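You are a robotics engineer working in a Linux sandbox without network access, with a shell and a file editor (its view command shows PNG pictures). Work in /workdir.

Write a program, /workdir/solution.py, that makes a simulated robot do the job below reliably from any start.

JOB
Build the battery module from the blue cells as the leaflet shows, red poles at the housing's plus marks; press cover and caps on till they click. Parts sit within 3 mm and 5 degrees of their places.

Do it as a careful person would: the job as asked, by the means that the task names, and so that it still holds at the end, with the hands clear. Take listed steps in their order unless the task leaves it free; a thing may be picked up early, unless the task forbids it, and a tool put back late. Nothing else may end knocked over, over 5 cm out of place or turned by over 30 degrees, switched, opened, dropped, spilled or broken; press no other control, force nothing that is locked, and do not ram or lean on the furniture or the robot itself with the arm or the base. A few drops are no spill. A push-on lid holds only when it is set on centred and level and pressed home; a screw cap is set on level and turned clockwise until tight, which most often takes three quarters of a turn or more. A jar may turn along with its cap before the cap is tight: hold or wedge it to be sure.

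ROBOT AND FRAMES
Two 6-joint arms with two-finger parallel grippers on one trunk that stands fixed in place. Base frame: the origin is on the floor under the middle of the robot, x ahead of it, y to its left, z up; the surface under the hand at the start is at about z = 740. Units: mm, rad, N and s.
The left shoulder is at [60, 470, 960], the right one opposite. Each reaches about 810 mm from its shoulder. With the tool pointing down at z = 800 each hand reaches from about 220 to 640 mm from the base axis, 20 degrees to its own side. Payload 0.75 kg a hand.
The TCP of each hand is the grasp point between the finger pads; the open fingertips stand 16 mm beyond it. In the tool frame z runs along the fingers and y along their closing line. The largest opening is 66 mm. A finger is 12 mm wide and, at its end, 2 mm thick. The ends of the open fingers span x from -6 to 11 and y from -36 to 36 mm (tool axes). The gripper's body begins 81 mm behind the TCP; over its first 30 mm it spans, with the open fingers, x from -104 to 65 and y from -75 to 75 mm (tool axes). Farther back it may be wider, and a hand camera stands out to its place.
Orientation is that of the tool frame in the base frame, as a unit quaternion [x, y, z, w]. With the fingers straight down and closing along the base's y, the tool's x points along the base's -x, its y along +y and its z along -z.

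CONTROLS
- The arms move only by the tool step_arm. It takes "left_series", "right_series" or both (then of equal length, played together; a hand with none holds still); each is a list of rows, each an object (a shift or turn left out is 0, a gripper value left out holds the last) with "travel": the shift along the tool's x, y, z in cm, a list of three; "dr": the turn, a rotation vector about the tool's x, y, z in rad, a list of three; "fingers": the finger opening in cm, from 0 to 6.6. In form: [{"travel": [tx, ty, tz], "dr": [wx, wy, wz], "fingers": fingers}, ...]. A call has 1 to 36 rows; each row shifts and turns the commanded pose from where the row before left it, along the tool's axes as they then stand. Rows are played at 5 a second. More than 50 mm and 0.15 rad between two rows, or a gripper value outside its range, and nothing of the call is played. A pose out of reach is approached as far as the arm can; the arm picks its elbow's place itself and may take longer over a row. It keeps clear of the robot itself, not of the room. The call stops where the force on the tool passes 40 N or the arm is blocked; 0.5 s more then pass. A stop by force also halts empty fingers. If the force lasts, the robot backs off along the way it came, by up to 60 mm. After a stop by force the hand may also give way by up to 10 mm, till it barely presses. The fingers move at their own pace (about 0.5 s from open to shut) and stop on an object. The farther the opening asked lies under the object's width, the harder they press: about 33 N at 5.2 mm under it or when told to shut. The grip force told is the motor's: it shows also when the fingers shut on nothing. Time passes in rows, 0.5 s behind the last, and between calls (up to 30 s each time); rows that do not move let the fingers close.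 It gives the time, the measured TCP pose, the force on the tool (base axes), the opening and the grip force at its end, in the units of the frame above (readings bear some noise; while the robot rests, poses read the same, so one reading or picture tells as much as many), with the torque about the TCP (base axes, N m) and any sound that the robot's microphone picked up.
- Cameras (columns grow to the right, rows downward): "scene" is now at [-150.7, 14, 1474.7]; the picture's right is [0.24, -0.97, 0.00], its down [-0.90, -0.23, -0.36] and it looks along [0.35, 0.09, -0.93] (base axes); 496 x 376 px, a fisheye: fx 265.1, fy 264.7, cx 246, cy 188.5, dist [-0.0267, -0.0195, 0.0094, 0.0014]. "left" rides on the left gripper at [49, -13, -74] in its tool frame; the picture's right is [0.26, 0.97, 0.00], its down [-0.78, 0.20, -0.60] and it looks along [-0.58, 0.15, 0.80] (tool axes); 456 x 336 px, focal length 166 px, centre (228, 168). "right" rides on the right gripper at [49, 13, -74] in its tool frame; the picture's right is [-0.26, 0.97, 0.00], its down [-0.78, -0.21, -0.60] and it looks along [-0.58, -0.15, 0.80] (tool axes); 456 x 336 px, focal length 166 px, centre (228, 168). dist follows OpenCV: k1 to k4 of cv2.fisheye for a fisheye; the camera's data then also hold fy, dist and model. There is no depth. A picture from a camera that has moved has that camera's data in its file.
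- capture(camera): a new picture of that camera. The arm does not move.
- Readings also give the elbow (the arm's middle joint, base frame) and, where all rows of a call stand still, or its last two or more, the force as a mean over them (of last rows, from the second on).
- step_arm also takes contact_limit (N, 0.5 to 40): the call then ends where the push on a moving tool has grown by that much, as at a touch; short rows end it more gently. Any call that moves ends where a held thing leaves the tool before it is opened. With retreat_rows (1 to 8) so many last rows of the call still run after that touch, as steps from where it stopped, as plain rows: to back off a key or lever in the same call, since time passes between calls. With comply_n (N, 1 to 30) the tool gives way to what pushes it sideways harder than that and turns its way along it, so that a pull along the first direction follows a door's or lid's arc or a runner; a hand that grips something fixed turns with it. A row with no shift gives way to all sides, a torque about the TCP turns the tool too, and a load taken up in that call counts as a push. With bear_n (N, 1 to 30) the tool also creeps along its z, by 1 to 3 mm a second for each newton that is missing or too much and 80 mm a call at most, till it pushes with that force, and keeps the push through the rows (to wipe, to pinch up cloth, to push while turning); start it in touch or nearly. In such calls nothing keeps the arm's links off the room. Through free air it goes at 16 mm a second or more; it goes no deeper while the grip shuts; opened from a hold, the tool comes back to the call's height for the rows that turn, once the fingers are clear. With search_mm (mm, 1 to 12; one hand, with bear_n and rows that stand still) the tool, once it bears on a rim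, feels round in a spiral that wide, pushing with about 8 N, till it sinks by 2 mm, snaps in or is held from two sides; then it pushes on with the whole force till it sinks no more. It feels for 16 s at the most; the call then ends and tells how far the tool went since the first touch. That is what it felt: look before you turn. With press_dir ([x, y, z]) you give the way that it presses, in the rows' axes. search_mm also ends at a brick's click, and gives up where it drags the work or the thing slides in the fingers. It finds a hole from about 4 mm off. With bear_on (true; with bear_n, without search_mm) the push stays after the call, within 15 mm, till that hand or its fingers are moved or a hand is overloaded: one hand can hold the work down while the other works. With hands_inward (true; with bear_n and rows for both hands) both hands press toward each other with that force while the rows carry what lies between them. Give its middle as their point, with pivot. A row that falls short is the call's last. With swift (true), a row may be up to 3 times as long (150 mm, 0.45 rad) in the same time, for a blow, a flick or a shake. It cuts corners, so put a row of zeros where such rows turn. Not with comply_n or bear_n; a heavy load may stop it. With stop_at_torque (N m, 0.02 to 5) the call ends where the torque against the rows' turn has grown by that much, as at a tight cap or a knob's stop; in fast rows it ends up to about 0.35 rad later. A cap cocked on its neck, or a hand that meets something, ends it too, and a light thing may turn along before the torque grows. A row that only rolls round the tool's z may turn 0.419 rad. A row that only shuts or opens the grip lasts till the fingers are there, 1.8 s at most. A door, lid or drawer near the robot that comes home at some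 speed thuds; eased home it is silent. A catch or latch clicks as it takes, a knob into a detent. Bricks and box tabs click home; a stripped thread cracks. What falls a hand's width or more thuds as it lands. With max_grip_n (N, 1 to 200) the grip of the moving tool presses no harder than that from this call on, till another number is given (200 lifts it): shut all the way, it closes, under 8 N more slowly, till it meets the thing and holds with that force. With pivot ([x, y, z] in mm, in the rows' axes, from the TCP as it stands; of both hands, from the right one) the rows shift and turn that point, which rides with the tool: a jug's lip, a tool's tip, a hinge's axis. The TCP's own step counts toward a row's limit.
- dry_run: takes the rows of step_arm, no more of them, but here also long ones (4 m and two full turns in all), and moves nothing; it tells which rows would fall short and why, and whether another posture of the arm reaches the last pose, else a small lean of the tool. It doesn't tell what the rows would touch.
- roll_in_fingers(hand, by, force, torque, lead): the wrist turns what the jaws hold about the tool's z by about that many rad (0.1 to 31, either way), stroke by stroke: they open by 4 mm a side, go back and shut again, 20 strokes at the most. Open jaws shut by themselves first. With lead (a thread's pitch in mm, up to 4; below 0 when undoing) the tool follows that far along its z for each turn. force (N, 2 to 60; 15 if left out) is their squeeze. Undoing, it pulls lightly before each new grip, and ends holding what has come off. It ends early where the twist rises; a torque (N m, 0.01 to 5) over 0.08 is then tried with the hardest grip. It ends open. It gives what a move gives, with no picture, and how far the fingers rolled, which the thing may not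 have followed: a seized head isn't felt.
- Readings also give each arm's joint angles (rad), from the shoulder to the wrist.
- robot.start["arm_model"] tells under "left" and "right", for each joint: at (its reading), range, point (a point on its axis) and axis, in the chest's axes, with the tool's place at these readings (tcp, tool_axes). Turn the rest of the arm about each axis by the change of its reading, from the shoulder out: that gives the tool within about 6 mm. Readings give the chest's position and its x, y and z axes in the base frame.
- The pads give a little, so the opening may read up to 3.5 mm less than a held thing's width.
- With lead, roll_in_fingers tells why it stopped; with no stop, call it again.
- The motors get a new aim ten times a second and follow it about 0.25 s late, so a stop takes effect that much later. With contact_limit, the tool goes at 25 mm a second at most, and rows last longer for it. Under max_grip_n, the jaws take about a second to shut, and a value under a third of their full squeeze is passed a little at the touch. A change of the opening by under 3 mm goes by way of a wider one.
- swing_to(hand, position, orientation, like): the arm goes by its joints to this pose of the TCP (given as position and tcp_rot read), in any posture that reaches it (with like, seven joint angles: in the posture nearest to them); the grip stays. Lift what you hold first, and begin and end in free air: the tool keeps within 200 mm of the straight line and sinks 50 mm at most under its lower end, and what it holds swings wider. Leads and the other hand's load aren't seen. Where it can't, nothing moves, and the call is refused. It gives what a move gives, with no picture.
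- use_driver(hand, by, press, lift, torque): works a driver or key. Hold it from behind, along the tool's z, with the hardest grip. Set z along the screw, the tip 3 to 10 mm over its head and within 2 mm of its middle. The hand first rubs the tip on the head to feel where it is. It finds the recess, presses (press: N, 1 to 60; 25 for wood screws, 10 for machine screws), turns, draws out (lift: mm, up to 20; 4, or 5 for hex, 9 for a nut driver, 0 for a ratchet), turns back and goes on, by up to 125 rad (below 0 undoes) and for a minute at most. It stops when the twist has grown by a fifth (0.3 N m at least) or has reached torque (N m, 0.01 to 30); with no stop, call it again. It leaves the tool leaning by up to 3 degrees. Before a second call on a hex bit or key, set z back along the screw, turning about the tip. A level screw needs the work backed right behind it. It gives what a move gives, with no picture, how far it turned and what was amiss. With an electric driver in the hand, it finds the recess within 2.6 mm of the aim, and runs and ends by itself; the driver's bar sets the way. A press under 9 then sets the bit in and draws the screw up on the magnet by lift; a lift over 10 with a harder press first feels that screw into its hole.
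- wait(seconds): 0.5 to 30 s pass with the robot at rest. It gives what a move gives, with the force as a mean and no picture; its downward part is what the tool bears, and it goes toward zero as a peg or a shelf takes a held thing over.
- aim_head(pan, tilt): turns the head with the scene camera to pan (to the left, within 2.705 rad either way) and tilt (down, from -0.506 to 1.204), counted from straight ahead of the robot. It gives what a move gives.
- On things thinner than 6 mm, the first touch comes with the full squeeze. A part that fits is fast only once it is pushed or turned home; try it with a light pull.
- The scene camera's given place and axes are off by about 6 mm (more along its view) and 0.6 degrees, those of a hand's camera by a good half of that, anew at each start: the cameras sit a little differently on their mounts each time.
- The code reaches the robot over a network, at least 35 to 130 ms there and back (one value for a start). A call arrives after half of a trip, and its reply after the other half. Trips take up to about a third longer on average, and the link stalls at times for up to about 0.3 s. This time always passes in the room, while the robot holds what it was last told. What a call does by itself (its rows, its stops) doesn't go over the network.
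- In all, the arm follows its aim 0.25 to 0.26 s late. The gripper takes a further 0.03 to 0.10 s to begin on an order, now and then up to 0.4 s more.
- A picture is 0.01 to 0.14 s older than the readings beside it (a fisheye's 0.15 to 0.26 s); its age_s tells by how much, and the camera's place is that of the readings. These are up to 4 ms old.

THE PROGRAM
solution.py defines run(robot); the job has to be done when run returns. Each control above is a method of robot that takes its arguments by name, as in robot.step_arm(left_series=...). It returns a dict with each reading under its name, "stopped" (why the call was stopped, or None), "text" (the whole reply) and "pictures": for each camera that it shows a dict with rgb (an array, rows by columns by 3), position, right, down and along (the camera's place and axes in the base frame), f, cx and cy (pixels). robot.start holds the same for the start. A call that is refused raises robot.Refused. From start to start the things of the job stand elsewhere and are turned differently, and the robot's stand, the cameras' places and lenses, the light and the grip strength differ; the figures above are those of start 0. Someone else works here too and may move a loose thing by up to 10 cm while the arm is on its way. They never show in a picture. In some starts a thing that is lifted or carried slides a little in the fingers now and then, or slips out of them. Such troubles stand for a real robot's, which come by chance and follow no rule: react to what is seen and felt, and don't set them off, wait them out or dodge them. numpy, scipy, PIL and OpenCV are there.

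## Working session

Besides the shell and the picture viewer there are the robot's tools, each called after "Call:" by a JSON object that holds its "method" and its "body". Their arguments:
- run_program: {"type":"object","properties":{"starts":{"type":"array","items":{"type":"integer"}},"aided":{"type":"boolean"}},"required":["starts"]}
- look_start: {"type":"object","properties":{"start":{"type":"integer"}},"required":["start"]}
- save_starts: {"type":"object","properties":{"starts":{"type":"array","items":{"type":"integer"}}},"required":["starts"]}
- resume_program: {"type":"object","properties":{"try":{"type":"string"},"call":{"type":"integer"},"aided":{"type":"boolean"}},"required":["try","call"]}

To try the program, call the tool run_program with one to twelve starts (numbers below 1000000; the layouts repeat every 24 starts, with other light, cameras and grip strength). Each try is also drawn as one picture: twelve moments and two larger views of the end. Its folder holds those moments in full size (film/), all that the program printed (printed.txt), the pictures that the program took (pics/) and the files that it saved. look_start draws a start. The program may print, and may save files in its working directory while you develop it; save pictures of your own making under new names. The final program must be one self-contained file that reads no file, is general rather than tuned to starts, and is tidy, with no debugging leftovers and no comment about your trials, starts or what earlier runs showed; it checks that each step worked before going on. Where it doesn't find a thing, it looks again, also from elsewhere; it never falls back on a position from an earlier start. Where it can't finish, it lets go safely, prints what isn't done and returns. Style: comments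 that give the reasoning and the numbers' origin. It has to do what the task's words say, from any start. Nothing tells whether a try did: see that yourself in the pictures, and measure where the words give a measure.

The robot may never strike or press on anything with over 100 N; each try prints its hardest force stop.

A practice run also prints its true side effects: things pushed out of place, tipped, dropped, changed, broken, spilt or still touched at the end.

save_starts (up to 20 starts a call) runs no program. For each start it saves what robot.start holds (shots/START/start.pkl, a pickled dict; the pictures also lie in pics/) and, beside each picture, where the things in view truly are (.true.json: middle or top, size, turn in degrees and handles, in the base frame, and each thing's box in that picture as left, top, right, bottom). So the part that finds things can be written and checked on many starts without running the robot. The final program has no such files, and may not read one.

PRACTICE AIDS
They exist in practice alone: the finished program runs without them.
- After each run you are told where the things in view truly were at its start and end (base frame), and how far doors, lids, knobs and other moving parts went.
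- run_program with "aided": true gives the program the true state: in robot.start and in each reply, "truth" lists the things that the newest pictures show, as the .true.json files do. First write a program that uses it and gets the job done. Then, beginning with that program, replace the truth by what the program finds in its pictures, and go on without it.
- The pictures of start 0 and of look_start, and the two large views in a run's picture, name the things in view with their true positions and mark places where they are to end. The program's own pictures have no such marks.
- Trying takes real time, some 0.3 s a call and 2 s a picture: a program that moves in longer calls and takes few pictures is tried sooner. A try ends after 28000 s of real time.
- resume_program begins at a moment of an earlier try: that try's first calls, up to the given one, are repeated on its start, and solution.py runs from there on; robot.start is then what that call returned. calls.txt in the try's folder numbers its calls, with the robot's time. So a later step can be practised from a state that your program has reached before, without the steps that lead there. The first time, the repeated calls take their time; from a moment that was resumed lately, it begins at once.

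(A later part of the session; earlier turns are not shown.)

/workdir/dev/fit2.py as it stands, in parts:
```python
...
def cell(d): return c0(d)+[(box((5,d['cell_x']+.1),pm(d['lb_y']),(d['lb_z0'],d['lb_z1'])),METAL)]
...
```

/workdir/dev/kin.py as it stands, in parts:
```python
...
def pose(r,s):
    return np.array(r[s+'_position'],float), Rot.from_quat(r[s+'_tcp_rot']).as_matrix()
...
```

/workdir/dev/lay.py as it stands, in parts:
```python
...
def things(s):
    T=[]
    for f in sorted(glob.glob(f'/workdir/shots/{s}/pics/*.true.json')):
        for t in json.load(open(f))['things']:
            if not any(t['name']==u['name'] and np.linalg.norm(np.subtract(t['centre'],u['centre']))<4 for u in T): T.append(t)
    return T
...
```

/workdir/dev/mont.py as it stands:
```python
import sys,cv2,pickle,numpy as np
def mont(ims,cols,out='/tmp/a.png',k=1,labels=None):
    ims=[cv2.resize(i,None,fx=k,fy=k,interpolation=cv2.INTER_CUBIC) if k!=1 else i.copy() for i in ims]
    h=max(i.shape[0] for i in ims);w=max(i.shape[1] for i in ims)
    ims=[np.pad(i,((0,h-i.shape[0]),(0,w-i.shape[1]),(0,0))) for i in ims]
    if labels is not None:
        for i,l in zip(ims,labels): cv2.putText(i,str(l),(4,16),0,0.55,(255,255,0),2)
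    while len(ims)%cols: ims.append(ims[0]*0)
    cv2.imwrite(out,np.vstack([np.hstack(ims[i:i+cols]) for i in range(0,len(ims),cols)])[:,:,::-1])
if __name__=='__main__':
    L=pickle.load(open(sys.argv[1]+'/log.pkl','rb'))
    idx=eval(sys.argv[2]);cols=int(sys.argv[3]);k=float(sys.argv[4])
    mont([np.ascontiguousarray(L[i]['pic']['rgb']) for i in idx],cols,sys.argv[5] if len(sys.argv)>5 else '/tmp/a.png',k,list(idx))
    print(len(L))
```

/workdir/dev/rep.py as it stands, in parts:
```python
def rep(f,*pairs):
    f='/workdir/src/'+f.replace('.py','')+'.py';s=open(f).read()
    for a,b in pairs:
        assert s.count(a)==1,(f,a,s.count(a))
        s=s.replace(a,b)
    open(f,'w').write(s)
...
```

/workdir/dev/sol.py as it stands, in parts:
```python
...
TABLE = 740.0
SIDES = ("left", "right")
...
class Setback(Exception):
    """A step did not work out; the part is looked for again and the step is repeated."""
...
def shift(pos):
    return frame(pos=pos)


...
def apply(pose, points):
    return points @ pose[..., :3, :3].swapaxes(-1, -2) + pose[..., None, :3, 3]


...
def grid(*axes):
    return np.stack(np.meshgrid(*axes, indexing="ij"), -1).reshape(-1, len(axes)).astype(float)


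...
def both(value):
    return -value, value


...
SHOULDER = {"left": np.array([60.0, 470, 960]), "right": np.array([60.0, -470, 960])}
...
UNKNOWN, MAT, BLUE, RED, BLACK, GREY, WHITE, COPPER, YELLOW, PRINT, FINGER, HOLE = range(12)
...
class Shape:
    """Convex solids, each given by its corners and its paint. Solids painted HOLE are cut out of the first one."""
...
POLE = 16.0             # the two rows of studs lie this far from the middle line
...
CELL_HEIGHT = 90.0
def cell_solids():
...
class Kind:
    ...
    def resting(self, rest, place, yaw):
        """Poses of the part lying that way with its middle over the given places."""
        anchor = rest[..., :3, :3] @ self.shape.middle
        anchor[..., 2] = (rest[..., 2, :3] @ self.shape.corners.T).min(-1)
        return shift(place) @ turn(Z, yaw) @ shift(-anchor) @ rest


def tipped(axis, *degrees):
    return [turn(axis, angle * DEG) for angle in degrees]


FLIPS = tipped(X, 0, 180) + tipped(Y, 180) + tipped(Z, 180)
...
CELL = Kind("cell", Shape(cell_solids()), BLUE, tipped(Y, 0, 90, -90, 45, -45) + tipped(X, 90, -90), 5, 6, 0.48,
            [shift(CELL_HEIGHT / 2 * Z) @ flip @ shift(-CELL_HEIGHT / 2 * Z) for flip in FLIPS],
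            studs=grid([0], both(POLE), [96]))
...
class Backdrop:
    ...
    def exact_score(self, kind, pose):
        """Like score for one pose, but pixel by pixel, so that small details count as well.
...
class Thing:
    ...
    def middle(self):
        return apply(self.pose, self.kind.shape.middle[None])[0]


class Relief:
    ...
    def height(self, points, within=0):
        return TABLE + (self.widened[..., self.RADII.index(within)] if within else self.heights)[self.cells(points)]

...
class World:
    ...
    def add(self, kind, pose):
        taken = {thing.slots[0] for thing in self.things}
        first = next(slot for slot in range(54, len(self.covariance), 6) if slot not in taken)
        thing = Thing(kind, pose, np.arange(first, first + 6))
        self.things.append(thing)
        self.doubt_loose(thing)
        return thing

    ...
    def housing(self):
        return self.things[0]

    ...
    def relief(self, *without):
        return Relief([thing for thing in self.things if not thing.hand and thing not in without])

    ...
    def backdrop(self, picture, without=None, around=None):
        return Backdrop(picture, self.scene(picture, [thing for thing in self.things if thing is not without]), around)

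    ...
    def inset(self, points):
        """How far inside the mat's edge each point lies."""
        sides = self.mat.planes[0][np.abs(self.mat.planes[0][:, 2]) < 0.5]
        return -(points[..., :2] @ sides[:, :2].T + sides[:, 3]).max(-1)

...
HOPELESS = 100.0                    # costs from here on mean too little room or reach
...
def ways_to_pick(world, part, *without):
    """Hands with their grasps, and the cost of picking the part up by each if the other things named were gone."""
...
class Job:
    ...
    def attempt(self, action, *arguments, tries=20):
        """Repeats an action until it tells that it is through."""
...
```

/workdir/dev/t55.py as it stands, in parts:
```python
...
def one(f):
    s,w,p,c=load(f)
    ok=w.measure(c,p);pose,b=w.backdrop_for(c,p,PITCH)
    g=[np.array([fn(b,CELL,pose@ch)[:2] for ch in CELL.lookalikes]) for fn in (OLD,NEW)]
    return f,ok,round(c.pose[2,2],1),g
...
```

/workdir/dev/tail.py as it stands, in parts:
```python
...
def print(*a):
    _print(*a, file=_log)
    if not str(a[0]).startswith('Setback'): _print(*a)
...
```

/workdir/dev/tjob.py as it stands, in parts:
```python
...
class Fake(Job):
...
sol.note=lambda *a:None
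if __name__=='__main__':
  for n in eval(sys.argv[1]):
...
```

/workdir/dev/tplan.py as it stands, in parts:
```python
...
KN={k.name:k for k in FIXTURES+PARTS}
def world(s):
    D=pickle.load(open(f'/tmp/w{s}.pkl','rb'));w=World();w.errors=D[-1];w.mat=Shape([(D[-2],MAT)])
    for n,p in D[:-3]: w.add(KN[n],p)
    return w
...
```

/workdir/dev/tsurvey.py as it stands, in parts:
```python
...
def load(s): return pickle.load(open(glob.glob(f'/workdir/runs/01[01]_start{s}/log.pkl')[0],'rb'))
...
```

```bash
cd /workdir; grep -h -A400 "is not where it was" runs/0{18,19,20,21,24,25,26,27,36}_*/trace.txt | grep -E "is not where|SEARCHED" | grep -A1 "is not where" | grep SEARCHED | cut -c1-230; ls /tmp/w*.pkl | wc -l; ls runs/02[45]_*/survey.pkl | wc -l; nproc
```

```text
SEARCHED silver strap [322.8 -45.5 757.4] -> [([308.0, -105.0, 745.0], np.float64(1.0))]  true [ 155. -194.   -1.] yaw 1 tilt 0 err [0.6 0.5 0.2]
SEARCHED red cap [320.  206.3 761.6] -> [([316.0, 150.0, 750.0], np.float64(1.0))]  true [-197. -183.    4.] yaw -24 tilt 0 err [ 0.3  0.2 -0.1]
SEARCHED black cap [297.9 -33.5 785.4] -> [([307.0, -152.0, 748.0], np.float64(0.0))]  
SEARCHED black cap [ 312.6 -124.2  766.3] -> [([310.0, -240.0, 748.0], np.float64(0.0))]  
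SEARCHED black cap [ 310.4 -232.   760.3] -> [([310.0, -345.0, 748.0], np.float64(0.0))]  
SEARCHED copper strap [ 408.2 -413.7  757.2] -> [([364.0, 117.0, 745.0], np.float64(1.0)), ([321.0, -465.0, 745.0], np.float64(1.0)), ([434.0, -470.0, 745.0], np.float64(1.0))]  true [466. -46.  -1.] yaw 56 tilt 0 err [ 1.1 -0.6  
SEARCHED copper strap [ 315.7 -333.7  759. ] -> [([367.0, -263.0, 745.0], np.float64(1.0)), ([350.0, -407.0, 745.0], np.float64(1.0)), ([392.0, -306.0, 745.0], np.float64(1.0)), ([353.0, -111.0, 745.0], np.float64(1.0))]  true [ 1
SEARCHED black cap [251.7 240.3 812.5] -> [([248.0, 348.0, 748.0], np.float64(0.0))]  true [ 171. -208.    4.] yaw -9 tilt 0 err [-467.9  -21.2   -2.4]
SEARCHED black cap [255.1 453.  765.4] -> [([247.0, 577.0, 748.0], np.float64(0.0))]  true [ 171. -208.    4.] yaw -9 tilt 0 err [-696.6  -21.6   -2.6]
SEARCHED cell [625.2 344.7 764.2] -> [([653.0, 440.0, 756.0], np.float64(-0.0))]  true [-486.  177.    7.] yaw -43 tilt 90 err [-1.2 -1.4  3.4]
SEARCHED copper strap [338.7 184.2 761.5] -> [([485.0, -70.0, 745.0], np.float64(1.0)), ([509.0, -234.0, 745.0], np.float64(1.0)), ([264.0, -163.0, 745.0], np.float64(1.0)), ([352.0, 241.0, 745.0], np.float64(1.0))]  true [-140.  
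SEARCHED copper strap [ 469.  -282.8  759.9] -> [([544.0, -101.0, 745.0], np.float64(1.0)), ([409.0, -318.0, 745.0], np.float64(1.0))]  true [483. -77.  -1.] yaw 48 tilt 0 err [-0.2 -0.2  0. ]
SEARCHED red cap [615.  -54.  763.9] -> [([574.0, -125.0, 750.0], np.float64(1.0))]  true [77. 79.  4.] yaw -2 tilt 0 err [0.1 1.2 0. ]
SEARCHED silver strap [ 373.1 -122.9  757.9] -> [([362.0, -203.0, 745.0], np.float64(1.0))]  true [ 154. -118.   -1.] yaw -38 tilt 0 err [ 0.4 -0.5  0.1]
SEARCHED silver strap [ 329.2 -197.5  757.7] -> [([363.0, -110.0, 745.0], np.float64(1.0))]  true [ 159. -128.   -1.] yaw 44 tilt 0 err [-1.1 -0.6  0.4]
SEARCHED copper strap [ 416.5 -411.7  757.2] -> [([396.0, -311.0, 745.0], np.float64(1.0)), ([373.0, 119.0, 745.0], np.float64(1.0)), ([459.0, -430.0, 745.0], np.float64(1.0))]  true [429. -29.  -1.] yaw 68 tilt 0 err [ 0.3 -1.1  
SEARCHED copper strap [367.2 143.1 759. ] -> [([381.0, -263.0, 745.0], np.float64(1.0)), ([365.0, -407.0, 745.0], np.float64(1.0)), ([324.0, -332.0, 745.0], np.float64(1.0)), ([368.0, 99.0, 745.0], np.float64(1.0)), ([366.0, -110.
SEARCHED copper strap [ 424.4 -262.   756.2] -> [([366.0, -243.0, 745.0], np.float64(1.0))]  true [ 295. -127.   -1.] yaw -71 tilt 0 err [0.  0.9 0.3]
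SEARCHED cover [ 410.4 -257.8  760. ] -> [([337.0, -289.0, 748.0], np.float64(1.0))]  true [ 285. -103.    2.] yaw 21 tilt 0 err [ 1.2 -0.1  0.2]
SEARCHED cell [402.2 522.4 826.3] -> [([610.0, 152.0, 790.0], np.float64(1.0)), ([561.0, 389.0, 797.0], np.float64(1.0)), ([328.0, 214.0, 790.0], np.float64(1.0)), ([397.0, 531.0, 790.0], np.float64(1.0))]  true [-482.  -89.   45.
SEARCHED black cap [615.9 201.2 764.2] -> [([635.0, 251.0, 750.0], np.float64(1.0))]  true [-295.  158.    4.] yaw -21 tilt 0 err [-0.6  0.2  0.5]
SEARCHED copper strap [ 385.4 -408.4  759. ] -> [([462.0, -89.0, 745.0], np.float64(1.0)), ([600.0, -240.0, 745.0], np.float64(1.0)), ([447.0, -444.0, 745.0], np.float64(1.0)), ([358.0, -461.0, 745.0], np.float64(1.0))]  true [ 46
SEARCHED copper strap [339.6  32.7 759.8] -> [([393.0, -304.0, 745.0], np.float64(1.0)), ([406.0, -402.0, 745.0], np.float64(1.0)), ([372.0, 126.0, 745.0], np.float64(1.0)), ([326.0, -456.0, 745.0], np.float64(1.0)), ([328.0, -63.
SEARCHED black cap [ 329.7 -386.9  761.9] -> [([308.0, -395.0, 748.0], np.float64(0.0))]  true [ 391. -130.    2.] yaw -57 tilt 90 err [ 1.7  0.7 -0.3]
SEARCHED copper strap [268.1  33.5 759.8] -> [([455.0, -103.0, 745.0], np.float64(1.0)), ([273.0, -67.0, 745.0], np.float64(1.0))]  true [ 171. -173.   -1.] yaw 11 tilt 0 err [ 0.6 -0.   0.1]
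SEARCHED copper strap [299.1 -65.8 757.2] -> [([360.0, -56.0, 745.0], np.float64(1.0))]  true [111. -81.  -1.] yaw -6 tilt 0 err [ 0.2 -0.1  0.5]
SEARCHED copper strap [ 412.3 -405.1  756.4] -> [([391.0, -304.0, 745.0], np.float64(1.0)), ([369.0, 126.0, 745.0], np.float64(1.0)), ([324.0, -456.0, 745.0], np.float64(1.0)), ([411.0, -459.0, 745.0], np.float64(1.0))]  true [464
SEARCHED copper strap [303.5 -74.7 758.8] -> [([360.0, -196.0, 745.0], np.float64(1.0)), ([277.0, -107.0, 745.0], np.float64(1.0)), ([260.0, -294.0, 745.0], np.float64(1.0)), ([403.0, -421.0, 745.0], np.float64(1.0)), ([360.0, -64
SEARCHED copper strap [ 431.9 -301.5  759.7] -> [([520.0, -198.0, 745.0], np.float64(1.0)), ([559.0, -469.0, 745.0], np.float64(1.0)), ([342.0, -452.0, 745.0], np.float64(1.0)), ([326.0, -356.0, 745.0], np.float64(1.0)), ([377.0, 
SEARCHED copper strap [ 433.6 -265.   758.3] -> [([558.0, -121.0, 745.0], np.float64(1.0)), ([317.0, -240.0, 745.0], np.float64(1.0)), ([379.0, -212.0, 745.0], np.float64(1.0))]  true [ 362. -107.   -1.] yaw -83 tilt 0 err [-0.9 -
SEARCHED cell [577.5 453.8 767.7] -> [([555.0, 433.0, 755.0], np.float64(-0.0))]  true [-476.   70.    7.] yaw -46 tilt 90 err [-0.3 -0.2  2.4]
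26
24
2
```

```bash
cd /workdir/dev && ls /tmp/w*.pkl | tr '\n' ' '; head -30 tsurvey.py; cat > t59.py <<'EOF'
# stress: each part moved by 5..10 cm just before its first pick; lists the cases in which no grasp is below HOPELESS
from tjob import *
class Rec(Fake):
    def pick(s,leg):
        if id(leg.part) not in s.seen:
            s.seen.add(id(leg.part));s.states.append((pickle.dumps([(t.kind.name,t.pose,t.built_in) for t in s.world.things]),s.world.things.index(leg.part),s.room,[s.world.things.index(st.part) if st.part else None for st in s.steps]))
        return Fake.pick(s,leg)
def rebuild(n,state):
    w=world(n);w.things=[]
    for k,p,b in pickle.loads(state[0]): w.add(KN[k],p).built_in=b
    return w,w.things[state[1]]
if __name__=='__main__':
  rng=np.random.default_rng(int(sys.argv[2]));out=[]
  for n in eval(sys.argv[1]):
    t0=time.time();j=Rec(world(n));j.seen=set();j.states=[];j.room=True;j.attempt(j.make_room);j.room=False
    for step in j.steps: j.attempt(j.advance,step,tries=5)
    tot=0;bad=[]
    for state in j.states:
        w,part=rebuild(n,state);rel=w.relief(part);p0=part.pose.copy()
        if part.middle[2]>TABLE+52: continue
        k=0
        for _ in range(60):
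            a,r=rng.uniform(0,2*np.pi),rng.uniform(50,100)
            part.pose=shift((r*np.cos(a),r*np.sin(a),0))@p0
            spots=apply(part.pose,part.kind.shape.spots)
            if spots[:,2].min()>TABLE+3 or (rel.height(spots,6)>TABLE).any() or (w.inset(spots)<20).any(): continue
            k+=1;tot+=1
            m=part.middle
            easy=min(np.linalg.norm(m[:2]-SHOULDER[s][:2]) for s in SIDES)<560 and (rel.height(spots,32)==TABLE).all()
            if not easy:
                c=ways_to_pick(w,part)[1].min()
                if c>=HOPELESS: bad.append(f'{part.kind.name}{part.middle[:2].round().astype(int)}:{c:.0f}');out.append((n,state,part.pose.copy(),c))
            if k==10: break
    print(n,w.housing.middle[:2].round(),'%.0fs'%(time.time()-t0),len(bad),'/',tot,' '.join(bad),flush=True)
    pickle.dump(out,open(f'/tmp/stress{sys.argv[2]}.pkl','wb'))
EOF
```

```text
/tmp/w243.pkl /tmp/w322.pkl /tmp/w48.pkl /tmp/w49.pkl /tmp/w50.pkl /tmp/w51.pkl /tmp/w52.pkl /tmp/w53.pkl /tmp/w54.pkl /tmp/w55.pkl /tmp/w56.pkl /tmp/w57.pkl /tmp/w58.pkl /tmp/w59.pkl /tmp/w60.pkl /tmp/w61.pkl /tmp/w62.pkl /tmp/w63.pkl /tmp/w64.pkl /tmp/w65.pkl /tmp/w66.pkl /tmp/w67.pkl /tmp/w68.pkl /tmp/w69.pkl /tmp/w70.pkl /tmp/w71.pkl import time,sys,pickle,glob
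from sol import *
import sol
from mont import mont
np.set_printoptions(precision=2,suppress=True,linewidth=170)
LIM=5
def load(s): return pickle.load(open(glob.glob(f'/workdir/runs/01[01]_start{s}/log.pkl')[0],'rb'))
NAME={'blue cell':CELL,'module housing':HOUSING,'busbar carrier':CARRIER,'copper strap':COPPER_STRAP,'silver strap':SILVER_STRAP,'busbar cover':COVER,'red pole cap':RED_CAP,'black pole cap':BLACK_CAP,'module leaflet':LEAFLET}
def truths(L):
    T=[]
    for l in L:
        for t in l['truth']:
            if t['name'] in NAME and not any(t['name']==u['name'] and np.linalg.norm(np.subtract(t['centre'],u['centre']))<4 for u in T): T.append(t)
    return T
def overlay(w,p,k=2):
    im=cv2.resize(p.rgb,None,fx=k,fy=k,interpolation=cv2.INTER_CUBIC);sc=w.scene(p)
    for i in range(len(sc)):
        if sc[i][0] is w.mat: continue
        P=p.outline(sc,i)[0]
        for u in p.project(apply(sc[i][1],P)): cv2.circle(im,tuple(np.round(((u+.5)*k-.5)*4).astype(int)),3,(255,255,0),-1,cv2.LINE_AA,2)
    return im
def compare(w,T,verbose=False):
    pairs=[];out=[]
    for th in w.things:
        c=[t for t in T if NAME[t['name']] is th.kind]
        if not c:
            if th.kind not in FIXTURES: out.append(f'EXTRA {th.kind.name} {th.middle.round()} q{th.quality:.2f}')
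            continue
        t=min(c,key=lambda t:np.linalg.norm(t['centre']-th.middle))
        if th.kind is HOUSING: t['centre'][2]=790
```

```bash
cd /workdir/dev && export OMP_NUM_THREADS=1 OPENBLAS_NUM_THREADS=1; (timeout 560 python3 t59.py "range(48,60)" 1 > /tmp/s1.txt 2>&1 &) ; timeout 560 python3 t59.py "range(60,72)" 2 > /tmp/s2.txt 2>&1; sleep 5; cat /tmp/s1.txt /tmp/s2.txt | cut -c1-420
```

```text
48 [436. 105.] 26s 0 / 121 
49 [487.  53.] 31s 6 / 130 copper strap[612  15]:141 copper strap[582  33]:153 copper strap[581  -5]:154 copper strap[620  -5]:154 copper strap[641  -5]:141 copper strap[617 -10]:153
50 [487. -45.] 27s 1 / 130 copper strap[565 -87]:123
51 [487. 151.] 28s 0 / 134 
52 [431.   4.] 24s 0 / 140 
53 [486. -43.] 31s 1 / 130 red cap[664  16]:173
54 [490.  45.] 23s 1 / 138 red cap[821 347]:234
55 [449.   3.] 29s 1 / 149 silver strap[519  -1]:153
56 [485.  44.] 23s 0 / 138 
57 [487. -51.] 29s 5 / 140 copper strap[674  40]:154 copper strap[572  23]:145 copper strap[661  30]:154 copper strap[656  49]:154 cell[797 218]:131
58 [531.   4.] 26s 6 / 134 cover[683 -42]:275 cover[658 -37]:184 cover[639 -16]:169 cell[748 178]:146 cell[660 101]:162 cell[649 129]:138
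60 [488. -49.] 27s 2 / 100 copper strap[588 -98]:118 copper strap[594 -79]:117
61 [484.   1.] 28s 7 / 111 red cap[658   8]:161 red cap[590 105]:126 red cap[658  30]:110 red cap[656  11]:146 red cap[555 -42]:117 cell[599  72]:125 cell[614  93]:132
62 [441.   3.] 23s 4 / 130 copper strap[ 740 -270]:139 copper strap[ 785 -317]:154 copper strap[ 777 -297]:154 copper strap[ 751 -294]:153
63 [440. 107.] 20s 0 / 110 
64 [445.  52.] 29s 0 / 135 
65 [496. -52.] 29s 2 / 132 silver strap[573  -9]:118 silver strap[684 -42]:128
66 [482. -44.] 29s 4 / 110 copper strap[658  29]:119 copper strap[643  13]:121 red cap[571 -45]:153 red cap[570 -52]:154
67 [492. -55.] 29s 1 / 139 copper strap[608  13]:118
68 [444. 105.] 26s 0 / 147 
69 [494. 158.] 30s 6 / 125 silver strap[700 -57]:174 silver strap[ 734 -102]:212 silver strap[ 756 -110]:287 silver strap[ 745 -106]:271 silver strap[760 -74]:287 silver strap[624  27]:123
70 [485. -51.] 26s 3 / 107 copper strap[589  -5]:153 copper strap[585 -95]:117 copper strap[682 -46]:138
Setback: no copper strap is to be seen
71 [487.  44.] 29s 2 / 128 cell[817 229]:193 silver strap[585 -22]:114
```

```bash
cd /workdir/dev && cat > t60.py <<'EOF'
# continues the hopeless stress cases with the job's whole logic
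from t59 import *
sol.print=lambda *a:None
class F2(Fake):
    def lose(s,part,spot,why,tries=1): raise Setback(why,tries*3)
    def tip_over(s,cell,side,pose,way): s.o.append('TIP');cell.pose=CELL.resting(CELL.rests[1],(*(cell.middle+way)[:2],TABLE),np.arctan2(cell.pose[1,2],cell.pose[0,2]))
    def push(s,part,side,a,b): s.o.append('PUSH');part.pose=s.pushed
_pp=sol.plan_push
if __name__=='__main__':
  cases=pickle.load(open(f'/tmp/stress{sys.argv[1]}.pkl','rb'))
  F2.push=Fake.push
  for i,(n,state,pose,c) in enumerate(cases):
    if len(sys.argv)>2 and i not in eval(sys.argv[2]): continue
    t0=time.time();w,part=rebuild(n,state);part.pose=pose;j=F2(w);j.room=state[2];m=part.middle
    for st,k in zip(j.steps,state[3]): st.part=None if k is None else w.things[k]
    c=ways_to_pick(w,part)[1].min()
    if j.room: j.attempt(j.make_room);j.room=False
    ok=True
    for step in j.steps:
        if not step.part and not part.built_in and ok: ok=j.attempt(j.advance,step,tries=8)
    print(i,n,'H',w.housing.middle[:2].round(),part.kind.name,m.round(),'up%.1f'%pose[2,2],'room' if state[2] else 'late','%.0f'%c,'OK' if ok else 'FAIL','PUSH'*j.o.count('PUSH'),'%.0fs'%(time.time()-t0),flush=True)
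EOF
export OMP_NUM_THREADS=1 OPENBLAS_NUM_THREADS=1; (timeout 570 python3 t60.py 1 > /tmp/s1b.txt 2>&1 &) ; timeout 570 python3 t60.py 2 > /tmp/s2b.txt 2>&1; sleep 3; cat /tmp/s1b.txt /tmp/s2b.txt | cut -c1-200
```

```text
0 49 H [487.  53.] copper strap [612.  15. 745.] up1.0 late 141 OK  8s
1 49 H [487.  53.] copper strap [582.  33. 745.] up1.0 late 153 FAIL  9s
2 49 H [487.  53.] copper strap [581.  -5. 745.] up1.0 late 154 FAIL  9s
3 49 H [487.  53.] copper strap [620.  -5. 745.] up1.0 late 154 FAIL  8s
4 49 H [487.  53.] copper strap [641.  -5. 745.] up1.0 late 141 OK  7s
5 49 H [487.  53.] copper strap [617. -10. 745.] up1.0 late 153 FAIL  8s
6 50 H [487. -45.] copper strap [565. -87. 745.] up1.0 late 123 OK  14s
7 53 H [486. -43.] red cap [664.  16. 750.] up1.0 room 173 FAIL  49s
8 54 H [490.  45.] red cap [821. 347. 750.] up1.0 late 234 FAIL  18s
9 55 H [449.   3.] silver strap [519.  -1. 745.] up1.0 late 153 FAIL  12s
10 57 H [487. -51.] copper strap [674.  40. 745.] up1.0 room 154 OK  23s
11 57 H [487. -51.] copper strap [572.  23. 745.] up1.0 room 145 OK  19s
12 57 H [487. -51.] copper strap [661.  30. 745.] up1.0 room 154 OK  23s
13 57 H [487. -51.] copper strap [656.  49. 745.] up1.0 room 154 OK  20s
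14 57 H [487. -51.] cell [797. 218. 791.] up1.0 late 131 OK  12s
15 58 H [531.   4.] cover [683. -42. 748.] up1.0 room 275 FAIL  30s
16 58 H [531.   4.] cover [658. -37. 748.] up1.0 room 184 FAIL  30s
17 58 H [531.   4.] cover [639. -16. 748.] up1.0 room 169 FAIL  32s
18 58 H [531.   4.] cell [748. 178. 752.] up-0.0 late 146 OK  6s
19 58 H [531.   4.] cell [660. 101. 752.] up-0.0 late 162 FAIL  5s
20 58 H [531.   4.] cell [649. 129. 752.] up-0.0 late 138 OK  8s
21 59 H [488. -47.] cell [752. 115. 791.] up1.0 late 128 OK  7s
22 59 H [488. -47.] cell [726.  75. 791.] up1.0 late 109 OK  7s
0 60 H [488. -49.] copper strap [588. -98. 745.] up1.0 late 118 OK  10s
1 60 H [488. -49.] copper strap [594. -79. 745.] up1.0 late 117 OK  9s
2 61 H [484.   1.] red cap [658.   8. 750.] up1.0 room 161 FAIL  42s
3 61 H [484.   1.] red cap [590. 105. 750.] up1.0 room 126 OK  16s
4 61 H [484.   1.] red cap [658.  30. 750.] up1.0 room 110 OK  28s
5 61 H [484.   1.] red cap [656.  11. 750.] up1.0 room 146 OK  25s
6 61 H [484.   1.] red cap [555. -42. 750.] up1.0 room 117 OK  31s
7 61 H [484.   1.] cell [599.  72. 783.] up0.7 late 125 FAIL PUSH 11s
8 61 H [484.   1.] cell [614.  93. 783.] up0.7 late 132 FAIL PUSH 8s
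9 62 H [441.   3.] copper strap [ 740. -270.  745.] up1.0 room 139 OK  18s
10 62 H [441.   3.] copper strap [ 785. -317.  745.] up1.0 room 154 FAIL  28s
11 62 H [441.   3.] copper strap [ 777. -297.  745.] up1.0 room 154 FAIL  29s
12 62 H [441.   3.] copper strap [ 751. -294.  745.] up1.0 room 153 FAIL  29s
13 65 H [496. -52.] silver strap [573.  -9. 745.] up1.0 room 118 OK  24s
14 65 H [496. -52.] silver strap [684. -42. 745.] up1.0 room 128 OK  23s
15 66 H [482. -44.] copper strap [658.  29. 745.] up1.0 room 119 OK  26s
16 66 H [482. -44.] copper strap [643.  13. 745.] up1.0 room 121 OK  25s
17 66 H [482. -44.] red cap [571. -45. 750.] up1.0 late 153 FAIL  24s
18 66 H [482. -44.] red cap [570. -52. 750.] up1.0 late 154 FAIL  25s
19 67 H [492. -55.] copper strap [608.  13. 745.] up1.0 room 118 OK  27s
20 69 H [494. 158.] silver strap [700. -57. 745.] up1.0 room 174 FAIL  37s
21 69 H [494. 158.] silver strap [ 734. -102.  745.] up1.0 room 212 FAIL  34s
22 69 H [494. 158.] silver strap [ 756. -110.  745.] up1.0 room 287 FAIL  33s
```

```bash
cd /workdir && sed -n 98,120p src/b_shapes.py; cat dev/t55.py; python3 dev/m.py 036_start317 45 46 47 48 49 50
```

```text
# runs along the row of cells from the plus end to the minus end, and its -y faces the marks on the housing's front.

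PITCH = 30.0
SLOTS = (np.arange(6) - 2.5) * PITCH
POLE = 16.0             # the two rows of studs lie this far from the middle line
END_STUD = 105.0
PEG = 75.0              # the cover clicks onto two pegs of the carrier
FLOOR = 4.0             # of the housing
CELL_HEIGHT = 90.0


def cell_solids():
    solids = [(grid(both(12.45), both(28), (0, 89.7)), BLUE),
              (grid(both(8.4), (-28.1, -27), (67.5, 85.6)), RED),
              (grid((12, 12.55), both(22.2), (34, 64.7)), GREY)]
    for sign, pad, collar in ((-1, RED, GREY), (1, BLACK, COPPER)):
        solids += [(grid(both(12.1), (sign * 4.2, sign * 27.9), (89.5, 90.2)), pad),
                   (disc(0, sign * POLE, 5.6, (90, 94.7)), collar), (disc(0, sign * POLE, 2.4, (94, 101), 8), GREY)]
    return solids


def housing_solids():
    solids = [(grid(both(90), both(32), (0, FLOOR)), BLACK), (grid(both(140), both(54.5), (-6, 0)), GREY)]
import os; os.environ["OMP_NUM_THREADS"]=os.environ["OPENBLAS_NUM_THREADS"]="1"
from snap import *
import sol,inspect,re,textwrap,sys
from multiprocessing import Pool
old=open('sol_old.py').read();i=old.index('    def exact_score');ns=dict(sol.__dict__);exec(textwrap.dedent(old[i:old.index('    def score(',i)]),ns);OLD=ns['exact_score'];NEW=Backdrop.exact_score
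World.tell_apart=lambda *a:False
def one(f):
    s,w,p,c=load(f)
    ok=w.measure(c,p);pose,b=w.backdrop_for(c,p,PITCH)
    g=[np.array([fn(b,CELL,pose@ch)[:2] for ch in CELL.lookalikes]) for fn in (OLD,NEW)]
    return f,ok,round(c.pose[2,2],1),g
if __name__=='__main__':
    fs=[]
    for t in sorted(glob.glob('/workdir/runs/0[23]*_start*/trace.txt')):
        if not re.search('02[4-8]_|036',t): continue
        for l in open(t):
            m=re.match(r'\s+look#(\d+) cell held=False.*tilt (\d+)',l)
            if m and (int(m[2])>20 or int(m[1])%5==0): fs.append(t[:-9]+'snap%03d.pkl'%int(m[1]))
    print(len(fs))
    with Pool(4) as P: R=P.map(one,fs,8)
    pickle.dump(R,open('/tmp/t55.pkl','wb'))
    for f,ok,up,g in R:
        d=[x[1:,0]-x[0,0] for x in g]
        if max(d[0].max(),d[1].max())>100 and ok: print(f[14:],up,'old',d[0].round(),'new',d[1].round(),'pres %.2f %.2f'%tuple(x[0,0]/(x[0,1]+20) for x in g))
    for name,sel in (('lying',lambda u:abs(u)<.9),('standing',lambda u:u>=.9)):
        for k in (0,1):
            print(name,k,'margin pct',np.percentile([g[k][0,0]-g[k][1:,0].max() for f,ok,up,g in R if ok and sel(up)],[1,5,25,50]).round(),'pres',np.percentile([g[k][0,0]/(g[k][0,1]+20) for f,ok,up,g in R if ok and sel(up)],[1,5,25,50]).round(2).tolist())
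```

View /tmp/m.png

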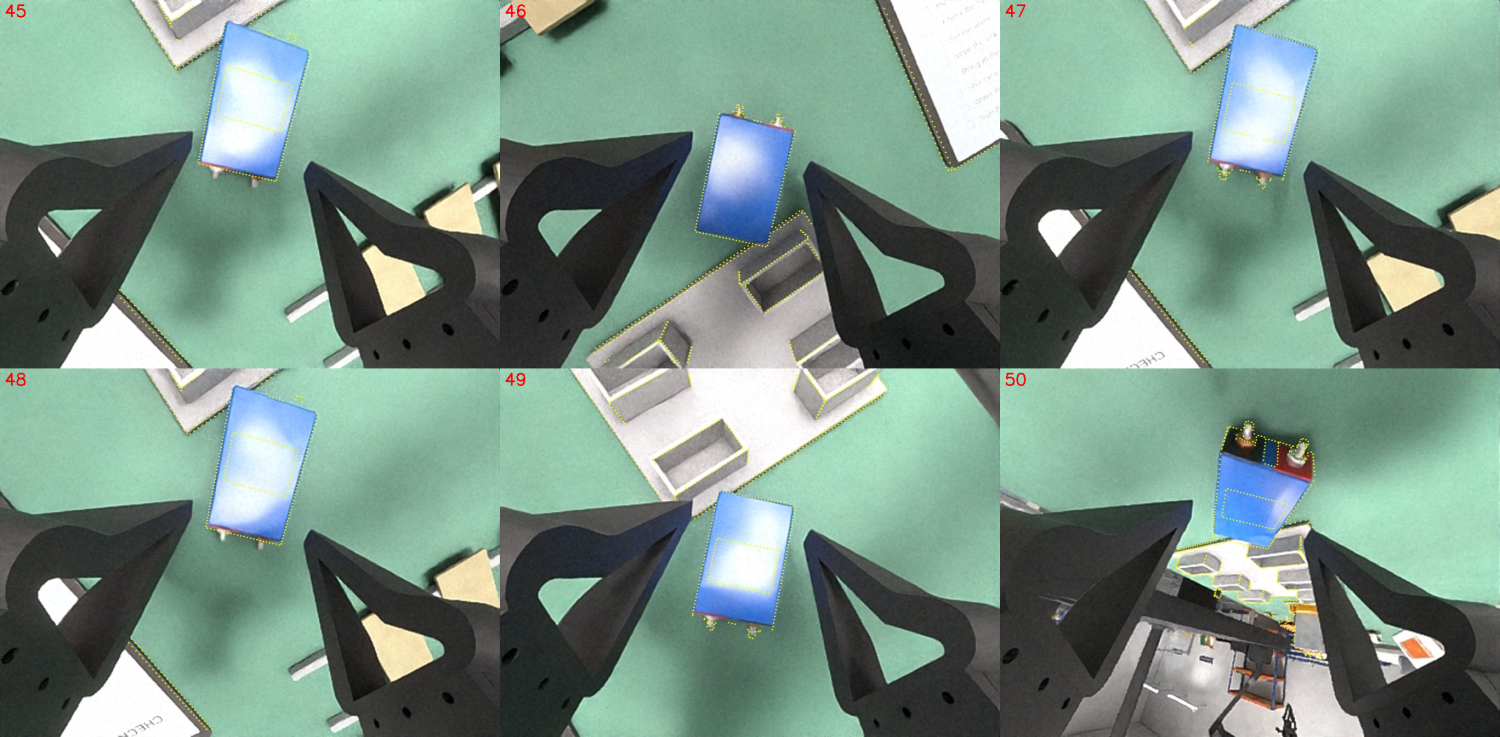

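```bash
cd /workdir && cp /tmp/src_034/c_pictures.py src/c_pictures.py && cat dev/rep.py && cd dev && cat > /tmp/e.py <<'EOF'
from rep import rep
rep('b_shapes',('''              (grid(both(8.4), (-28.1, -27), (67.5, 85.6)), RED),
              (grid((12, 12.55), both(22.2), (34, 64.7)), GREY)]
''','''              (grid(both(8.4), (-28.1, -27), (67.5, 85.6)), RED)]
'''),
('''    solids = [(grid(both(12.45), both(28), (0, 89.7)), BLUE),
              (grid(both(8.4), (-28.1, -27), (67.5, 85.6)), RED)]
''','''    solids = [(grid(both(12.45), both(28), (0, 89.7)), BLUE), (grid(both(8.4), (-28.1, -27), (67.5, 85.6)), RED)]
'''),
('''CELL_HEIGHT = 90.0
''','''CELL_HEIGHT = 90.0
LABEL = grid((12, 12.55), both(22.2), (34, 64.7)), GREY     # on one side of each cell
'''),
('''CELL = Kind("cell", Shape(cell_solids()), BLUE, tipped(Y, 0, 90, -90, 45, -45) + tipped(X, 90, -90), 5, 6, 0.48,
            [shift(CELL_HEIGHT / 2 * Z) @ flip @ shift(-CELL_HEIGHT / 2 * Z) for flip in FLIPS],
            studs=grid([0], both(POLE), [96]))
''','''CELL = Kind("cell", Shape(cell_solids() + [LABEL]), BLUE, tipped(Y, 0, 90, -90, 45, -45) + tipped(X, 90, -90), 5, 6,
            0.48, [shift(CELL_HEIGHT / 2 * Z) @ flip @ shift(-CELL_HEIGHT / 2 * Z) for flip in FLIPS],
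            studs=grid([0], both(POLE), [96]))
BARE_CELL = replace(CELL, shape=Shape(cell_solids()))
'''))
rep('c_pictures',('''        if kind is CELL:        # half of a cell is as grey as the tray, and more where it mirrors a lamp
''','''        if kind in (CELL, BARE_CELL):       # half of a cell is as grey as the tray, and more where it mirrors a lamp
'''))
rep('d_world',('''        """Takes on a pose that looks almost the same if 100 px or more speak for it. Returns whether there is one."""
        gains = sum(np.array([backdrop.exact_score(thing.kind, pose @ change)[0] for change in thing.kind.lookalikes])
''','''        """Takes on a pose that looks almost the same if 100 px or more speak for it. Returns whether there is one.

        A cell's label has no say in this, since a lamp mirrored in its other side looks much the same.
        """
        kind = BARE_CELL if thing.kind is CELL else thing.kind
        gains = sum(np.array([backdrop.exact_score(kind, pose @ change)[0] for change in kind.lookalikes])
'''),('''        thing.pose = thing.pose @ thing.kind.lookalikes[gains.argmax()]
''','''        thing.pose = thing.pose @ kind.lookalikes[gains.argmax()]
'''))
EOF
PYTHONPATH=. python3 /tmp/e.py && cd .. && cat src/*.py > dev/sol.py && sed -n 1,97p src/b_shapes.py && cd dev && python3 - <<'EOF'
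s=open('t55.py').read()
s=s.replace("g=[np.array([fn(b,CELL,pose@ch)[:2] for ch in CELL.lookalikes]) for fn in (OLD,NEW)]","g=[np.array([NEW(b,k,pose@ch)[:2] for ch in CELL.lookalikes]) for k in (CELL,BARE_CELL)]")
open('t55.py','w').write(s)
EOF
python3 t55.py
```

```text
def rep(f,*pairs):
    f='/workdir/src/'+f.replace('.py','')+'.py';s=open(f).read()
    for a,b in pairs:
        assert s.count(a)==1,(f,a,s.count(a))
        s=s.replace(a,b)
    open(f,'w').write(s)
def cut(f,a,b,new):
    f='/workdir/src/'+f.replace('.py','')+'.py';s=open(f).read()
    assert s.count(a)==1,(a,s.count(a));i=s.index(a);j=s.index(b,i) if b else len(s)
    open(f,'w').write(s[:i]+new+s[j:])


# --------------------------------------------------------------------------------------------------------------- shapes

UNKNOWN, MAT, BLUE, RED, BLACK, GREY, WHITE, COPPER, YELLOW, PRINT, FINGER, HOLE = range(12)
OUTLOOKS = unit(np.array([way for way in grid(*[np.arange(-5, 6, 2)] * 3) if abs(way).max() == 5]))


def disc(x, y, radius, heights, corners=12):
    """A prism that stands in for a cylinder; its corners lie as far outside the circle as its sides lie inside."""
    angles = np.arange(corners) * 2 * np.pi / corners
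    radius = radius * 2 / (1 + np.cos(np.pi / corners))
    return np.array([(x + radius * np.cos(a), y + radius * np.sin(a), z) for z in heights for a in angles])


class Shape:
    """Convex solids, each given by its corners and its paint. Solids painted HOLE are cut out of the first one."""

    def __init__(self, solids):
        self.solids = [corners for corners, _ in solids]
        self.paints = np.array([paint for _, paint in solids])
        edges, planes, triangles = [], [], []
        for corners, paint in solids:
            hull = ConvexHull(corners)
            normals = hull.equations[:, :3]
            for face, (triangle, neighbours) in enumerate(zip(hull.simplices, hull.neighbors)):
                triangles.append((corners[triangle], normals[face], paint))
                edges += [corners[np.delete(triangle, k)] for k, other in enumerate(neighbours)
                          if other > face and normals[face] @ normals[other] < 0.9995]
            planes.append(hull.equations[np.unique(hull.equations.round(4), axis=0, return_index=True)[1]])
        self.edges = np.array(edges)
        self.planes = np.array([np.resize(p, (max(map(len, planes)), 4)) for p in planes], np.float32)
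        self.centres = np.array([(c.min(0) + c.max(0)) / 2 for c in self.solids])
        self.radii = np.array([np.linalg.norm(c - m, axis=1).max() for c, m in zip(self.solids, self.centres)])
        self.corners = np.vstack(self.solids)
        self.middle = (self.corners.min(0) + self.corners.max(0)) / 2
        self.radius = np.linalg.norm(self.corners - self.middle, axis=1).max()
        self.strew_spots(*map(np.array, zip(*triangles)))

    def strew_spots(self, triangles, normals, paints, count=500):
        """Spots spread evenly over the surface, and from which of the OUTLOOKS the shape itself leaves each in view."""
        sides = triangles[:, 1:] - triangles[:, :1]
        areas = np.linalg.norm(np.cross(sides[:, 0], sides[:, 1]), axis=1) / 2
        index = np.arange(count)
        face = np.searchsorted(np.cumsum(areas), (index + 0.5) / count * areas.sum())
        weights = np.outer(index, (0.7549, 0.5698)) % 1        # a low-discrepancy sequence leaves no clumps
        weights = np.where(weights.sum(1, keepdims=True) > 1, 1 - weights, weights)
        spots = triangles[face, 0] + np.einsum("nk,nkc->nc", weights, sides[face])
        in_view = np.array([abs(self.cast(eye, unit(spots - eye))[0] - np.linalg.norm(spots - eye, axis=1)) < 0.05
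                            for eye in self.middle + 6 * self.radius * OUTLOOKS])
        outer = in_view.any(0) & (paints[face] != HOLE)
        self.spots, self.normals, self.spot_paints = spots[outer], normals[face[outer]], paints[face[outer]]
        self.in_view, self.spot_area = in_view[:, outer], areas.sum() / count

    def cast(self, eye, rays):
        """Distance, paint and normal where each unit ray from the eye meets the shape."""
        depth, paint, normal = np.full(len(rays), np.inf), np.zeros(len(rays), int), np.zeros((len(rays), 3))
        towards = self.centres - eye
        along = rays @ towards.T
        ray, solid = np.nonzero((along ** 2 > (towards ** 2).sum(1) - self.radii ** 2) & (along > -self.radii))
        planes, each = self.planes[solid], np.arange(len(ray))
        slope = (planes[..., :3] @ rays[ray, :, None].astype(np.float32))[..., 0]
        slope[np.abs(slope) < 1e-9] = 1e-9
        meet = -(self.planes @ np.append(eye, 1).astype(np.float32))[solid] / slope
        way_in, way_out = np.where(slope < 0, meet, -np.inf).argmax(1), np.where(slope > 0, meet, np.inf).argmin(1)
        enter, leave, facing = meet[each, way_in], meet[each, way_out], planes[each, way_in, :3]
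        hit = (enter < leave) & (enter > 0)
        bore = hit & (self.paints[solid] == HOLE)
        if bore.any():
            through = np.full(len(rays), -1)
            through[ray[bore]] = each[bore]
            hole = through[ray]
            cut = (solid == 0) & (hole >= 0) & (enter >= enter[hole]) & (enter < leave[hole])
            enter[cut], facing[cut] = leave[hole[cut]], -planes[hole[cut], way_out[hole[cut]], :3]
            hit &= (enter < leave) & ~bore
        order = each[hit][np.argsort(-enter[hit])]      # the nearest solid is written last
        met = ray[order]
        depth[met], paint[met], normal[met] = enter[order], self.paints[solid[order]], facing[order]
        return depth, paint, normal


def cast(scene, rays):
    """Like Shape.cast, for a list of (shape, pose seen from the camera)."""
    depth, paint, normal = np.full(len(rays), np.inf), np.zeros(len(rays), int), np.zeros((len(rays), 3))
    for shape, pose in scene:
        middle = pose[:3, :3] @ shape.middle + pose[:3, 3]
        clear = middle @ middle - shape.radius ** 2
        near = np.flatnonzero(rays @ middle > (np.sqrt(clear) if clear > 0 else -np.inf))
        if len(near):
            distance, colour, facing = shape.cast(inv(pose)[:3, 3], rays[near] @ pose[:3, :3])
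            front = distance < depth[near]
            near = near[front]
            depth[near], paint[near], normal[near] = distance[front], colour[front], facing[front] @ pose[:3, :3].T
    return depth, paint, normal


# All sizes below were measured on close-up pictures. A part's origin is the middle of its underside; built in, its x
314
024_start247/snap028.pkl 0.0 old [ -7716. -13913. -13702.] new [-24. -24. 187.] pres 1.41 0.40
028_start294/snap041.pkl -0.0 old [    93. -12094. -14207.] new [  93.  115. -178.] pres 1.70 1.70
028_start294/snap042.pkl 0.0 old [   110. -10180. -10721.] new [110. 115.   0.] pres 1.52 1.52
036_start317/snap046.pkl -0.0 old [3117. 4526. 4348.] new [151. 198.  20.] pres 0.37 0.93
036_start317/snap047.pkl 0.0 old [-164. 6513. 7010.] new [-164. -172.  -71.] pres -0.28 -0.28
036_start317/snap048.pkl 0.0 old [  341. -9082. -8924.] new [-128. -138.   20.] pres 0.59 -0.32
036_start317/snap049.pkl -0.0 old [-233. 6495. 8031.] new [-233. -199.  -27.] pres -0.17 -0.17
lying 0 margin pct [-6066.   -64.   911.  6021.] pres [0.03, 1.31, 1.58, 1.7]
lying 1 margin pct [-160.  -29.    9.  607.] pres [-0.24, 0.51, 1.04, 1.52]
standing 0 margin pct [1928. 2342. 4025. 5065.] pres [0.47, 0.69, 0.92, 1.17]
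standing 1 margin pct [1842. 2320. 3964. 4929.] pres [0.47, 0.68, 0.91, 1.1]
```

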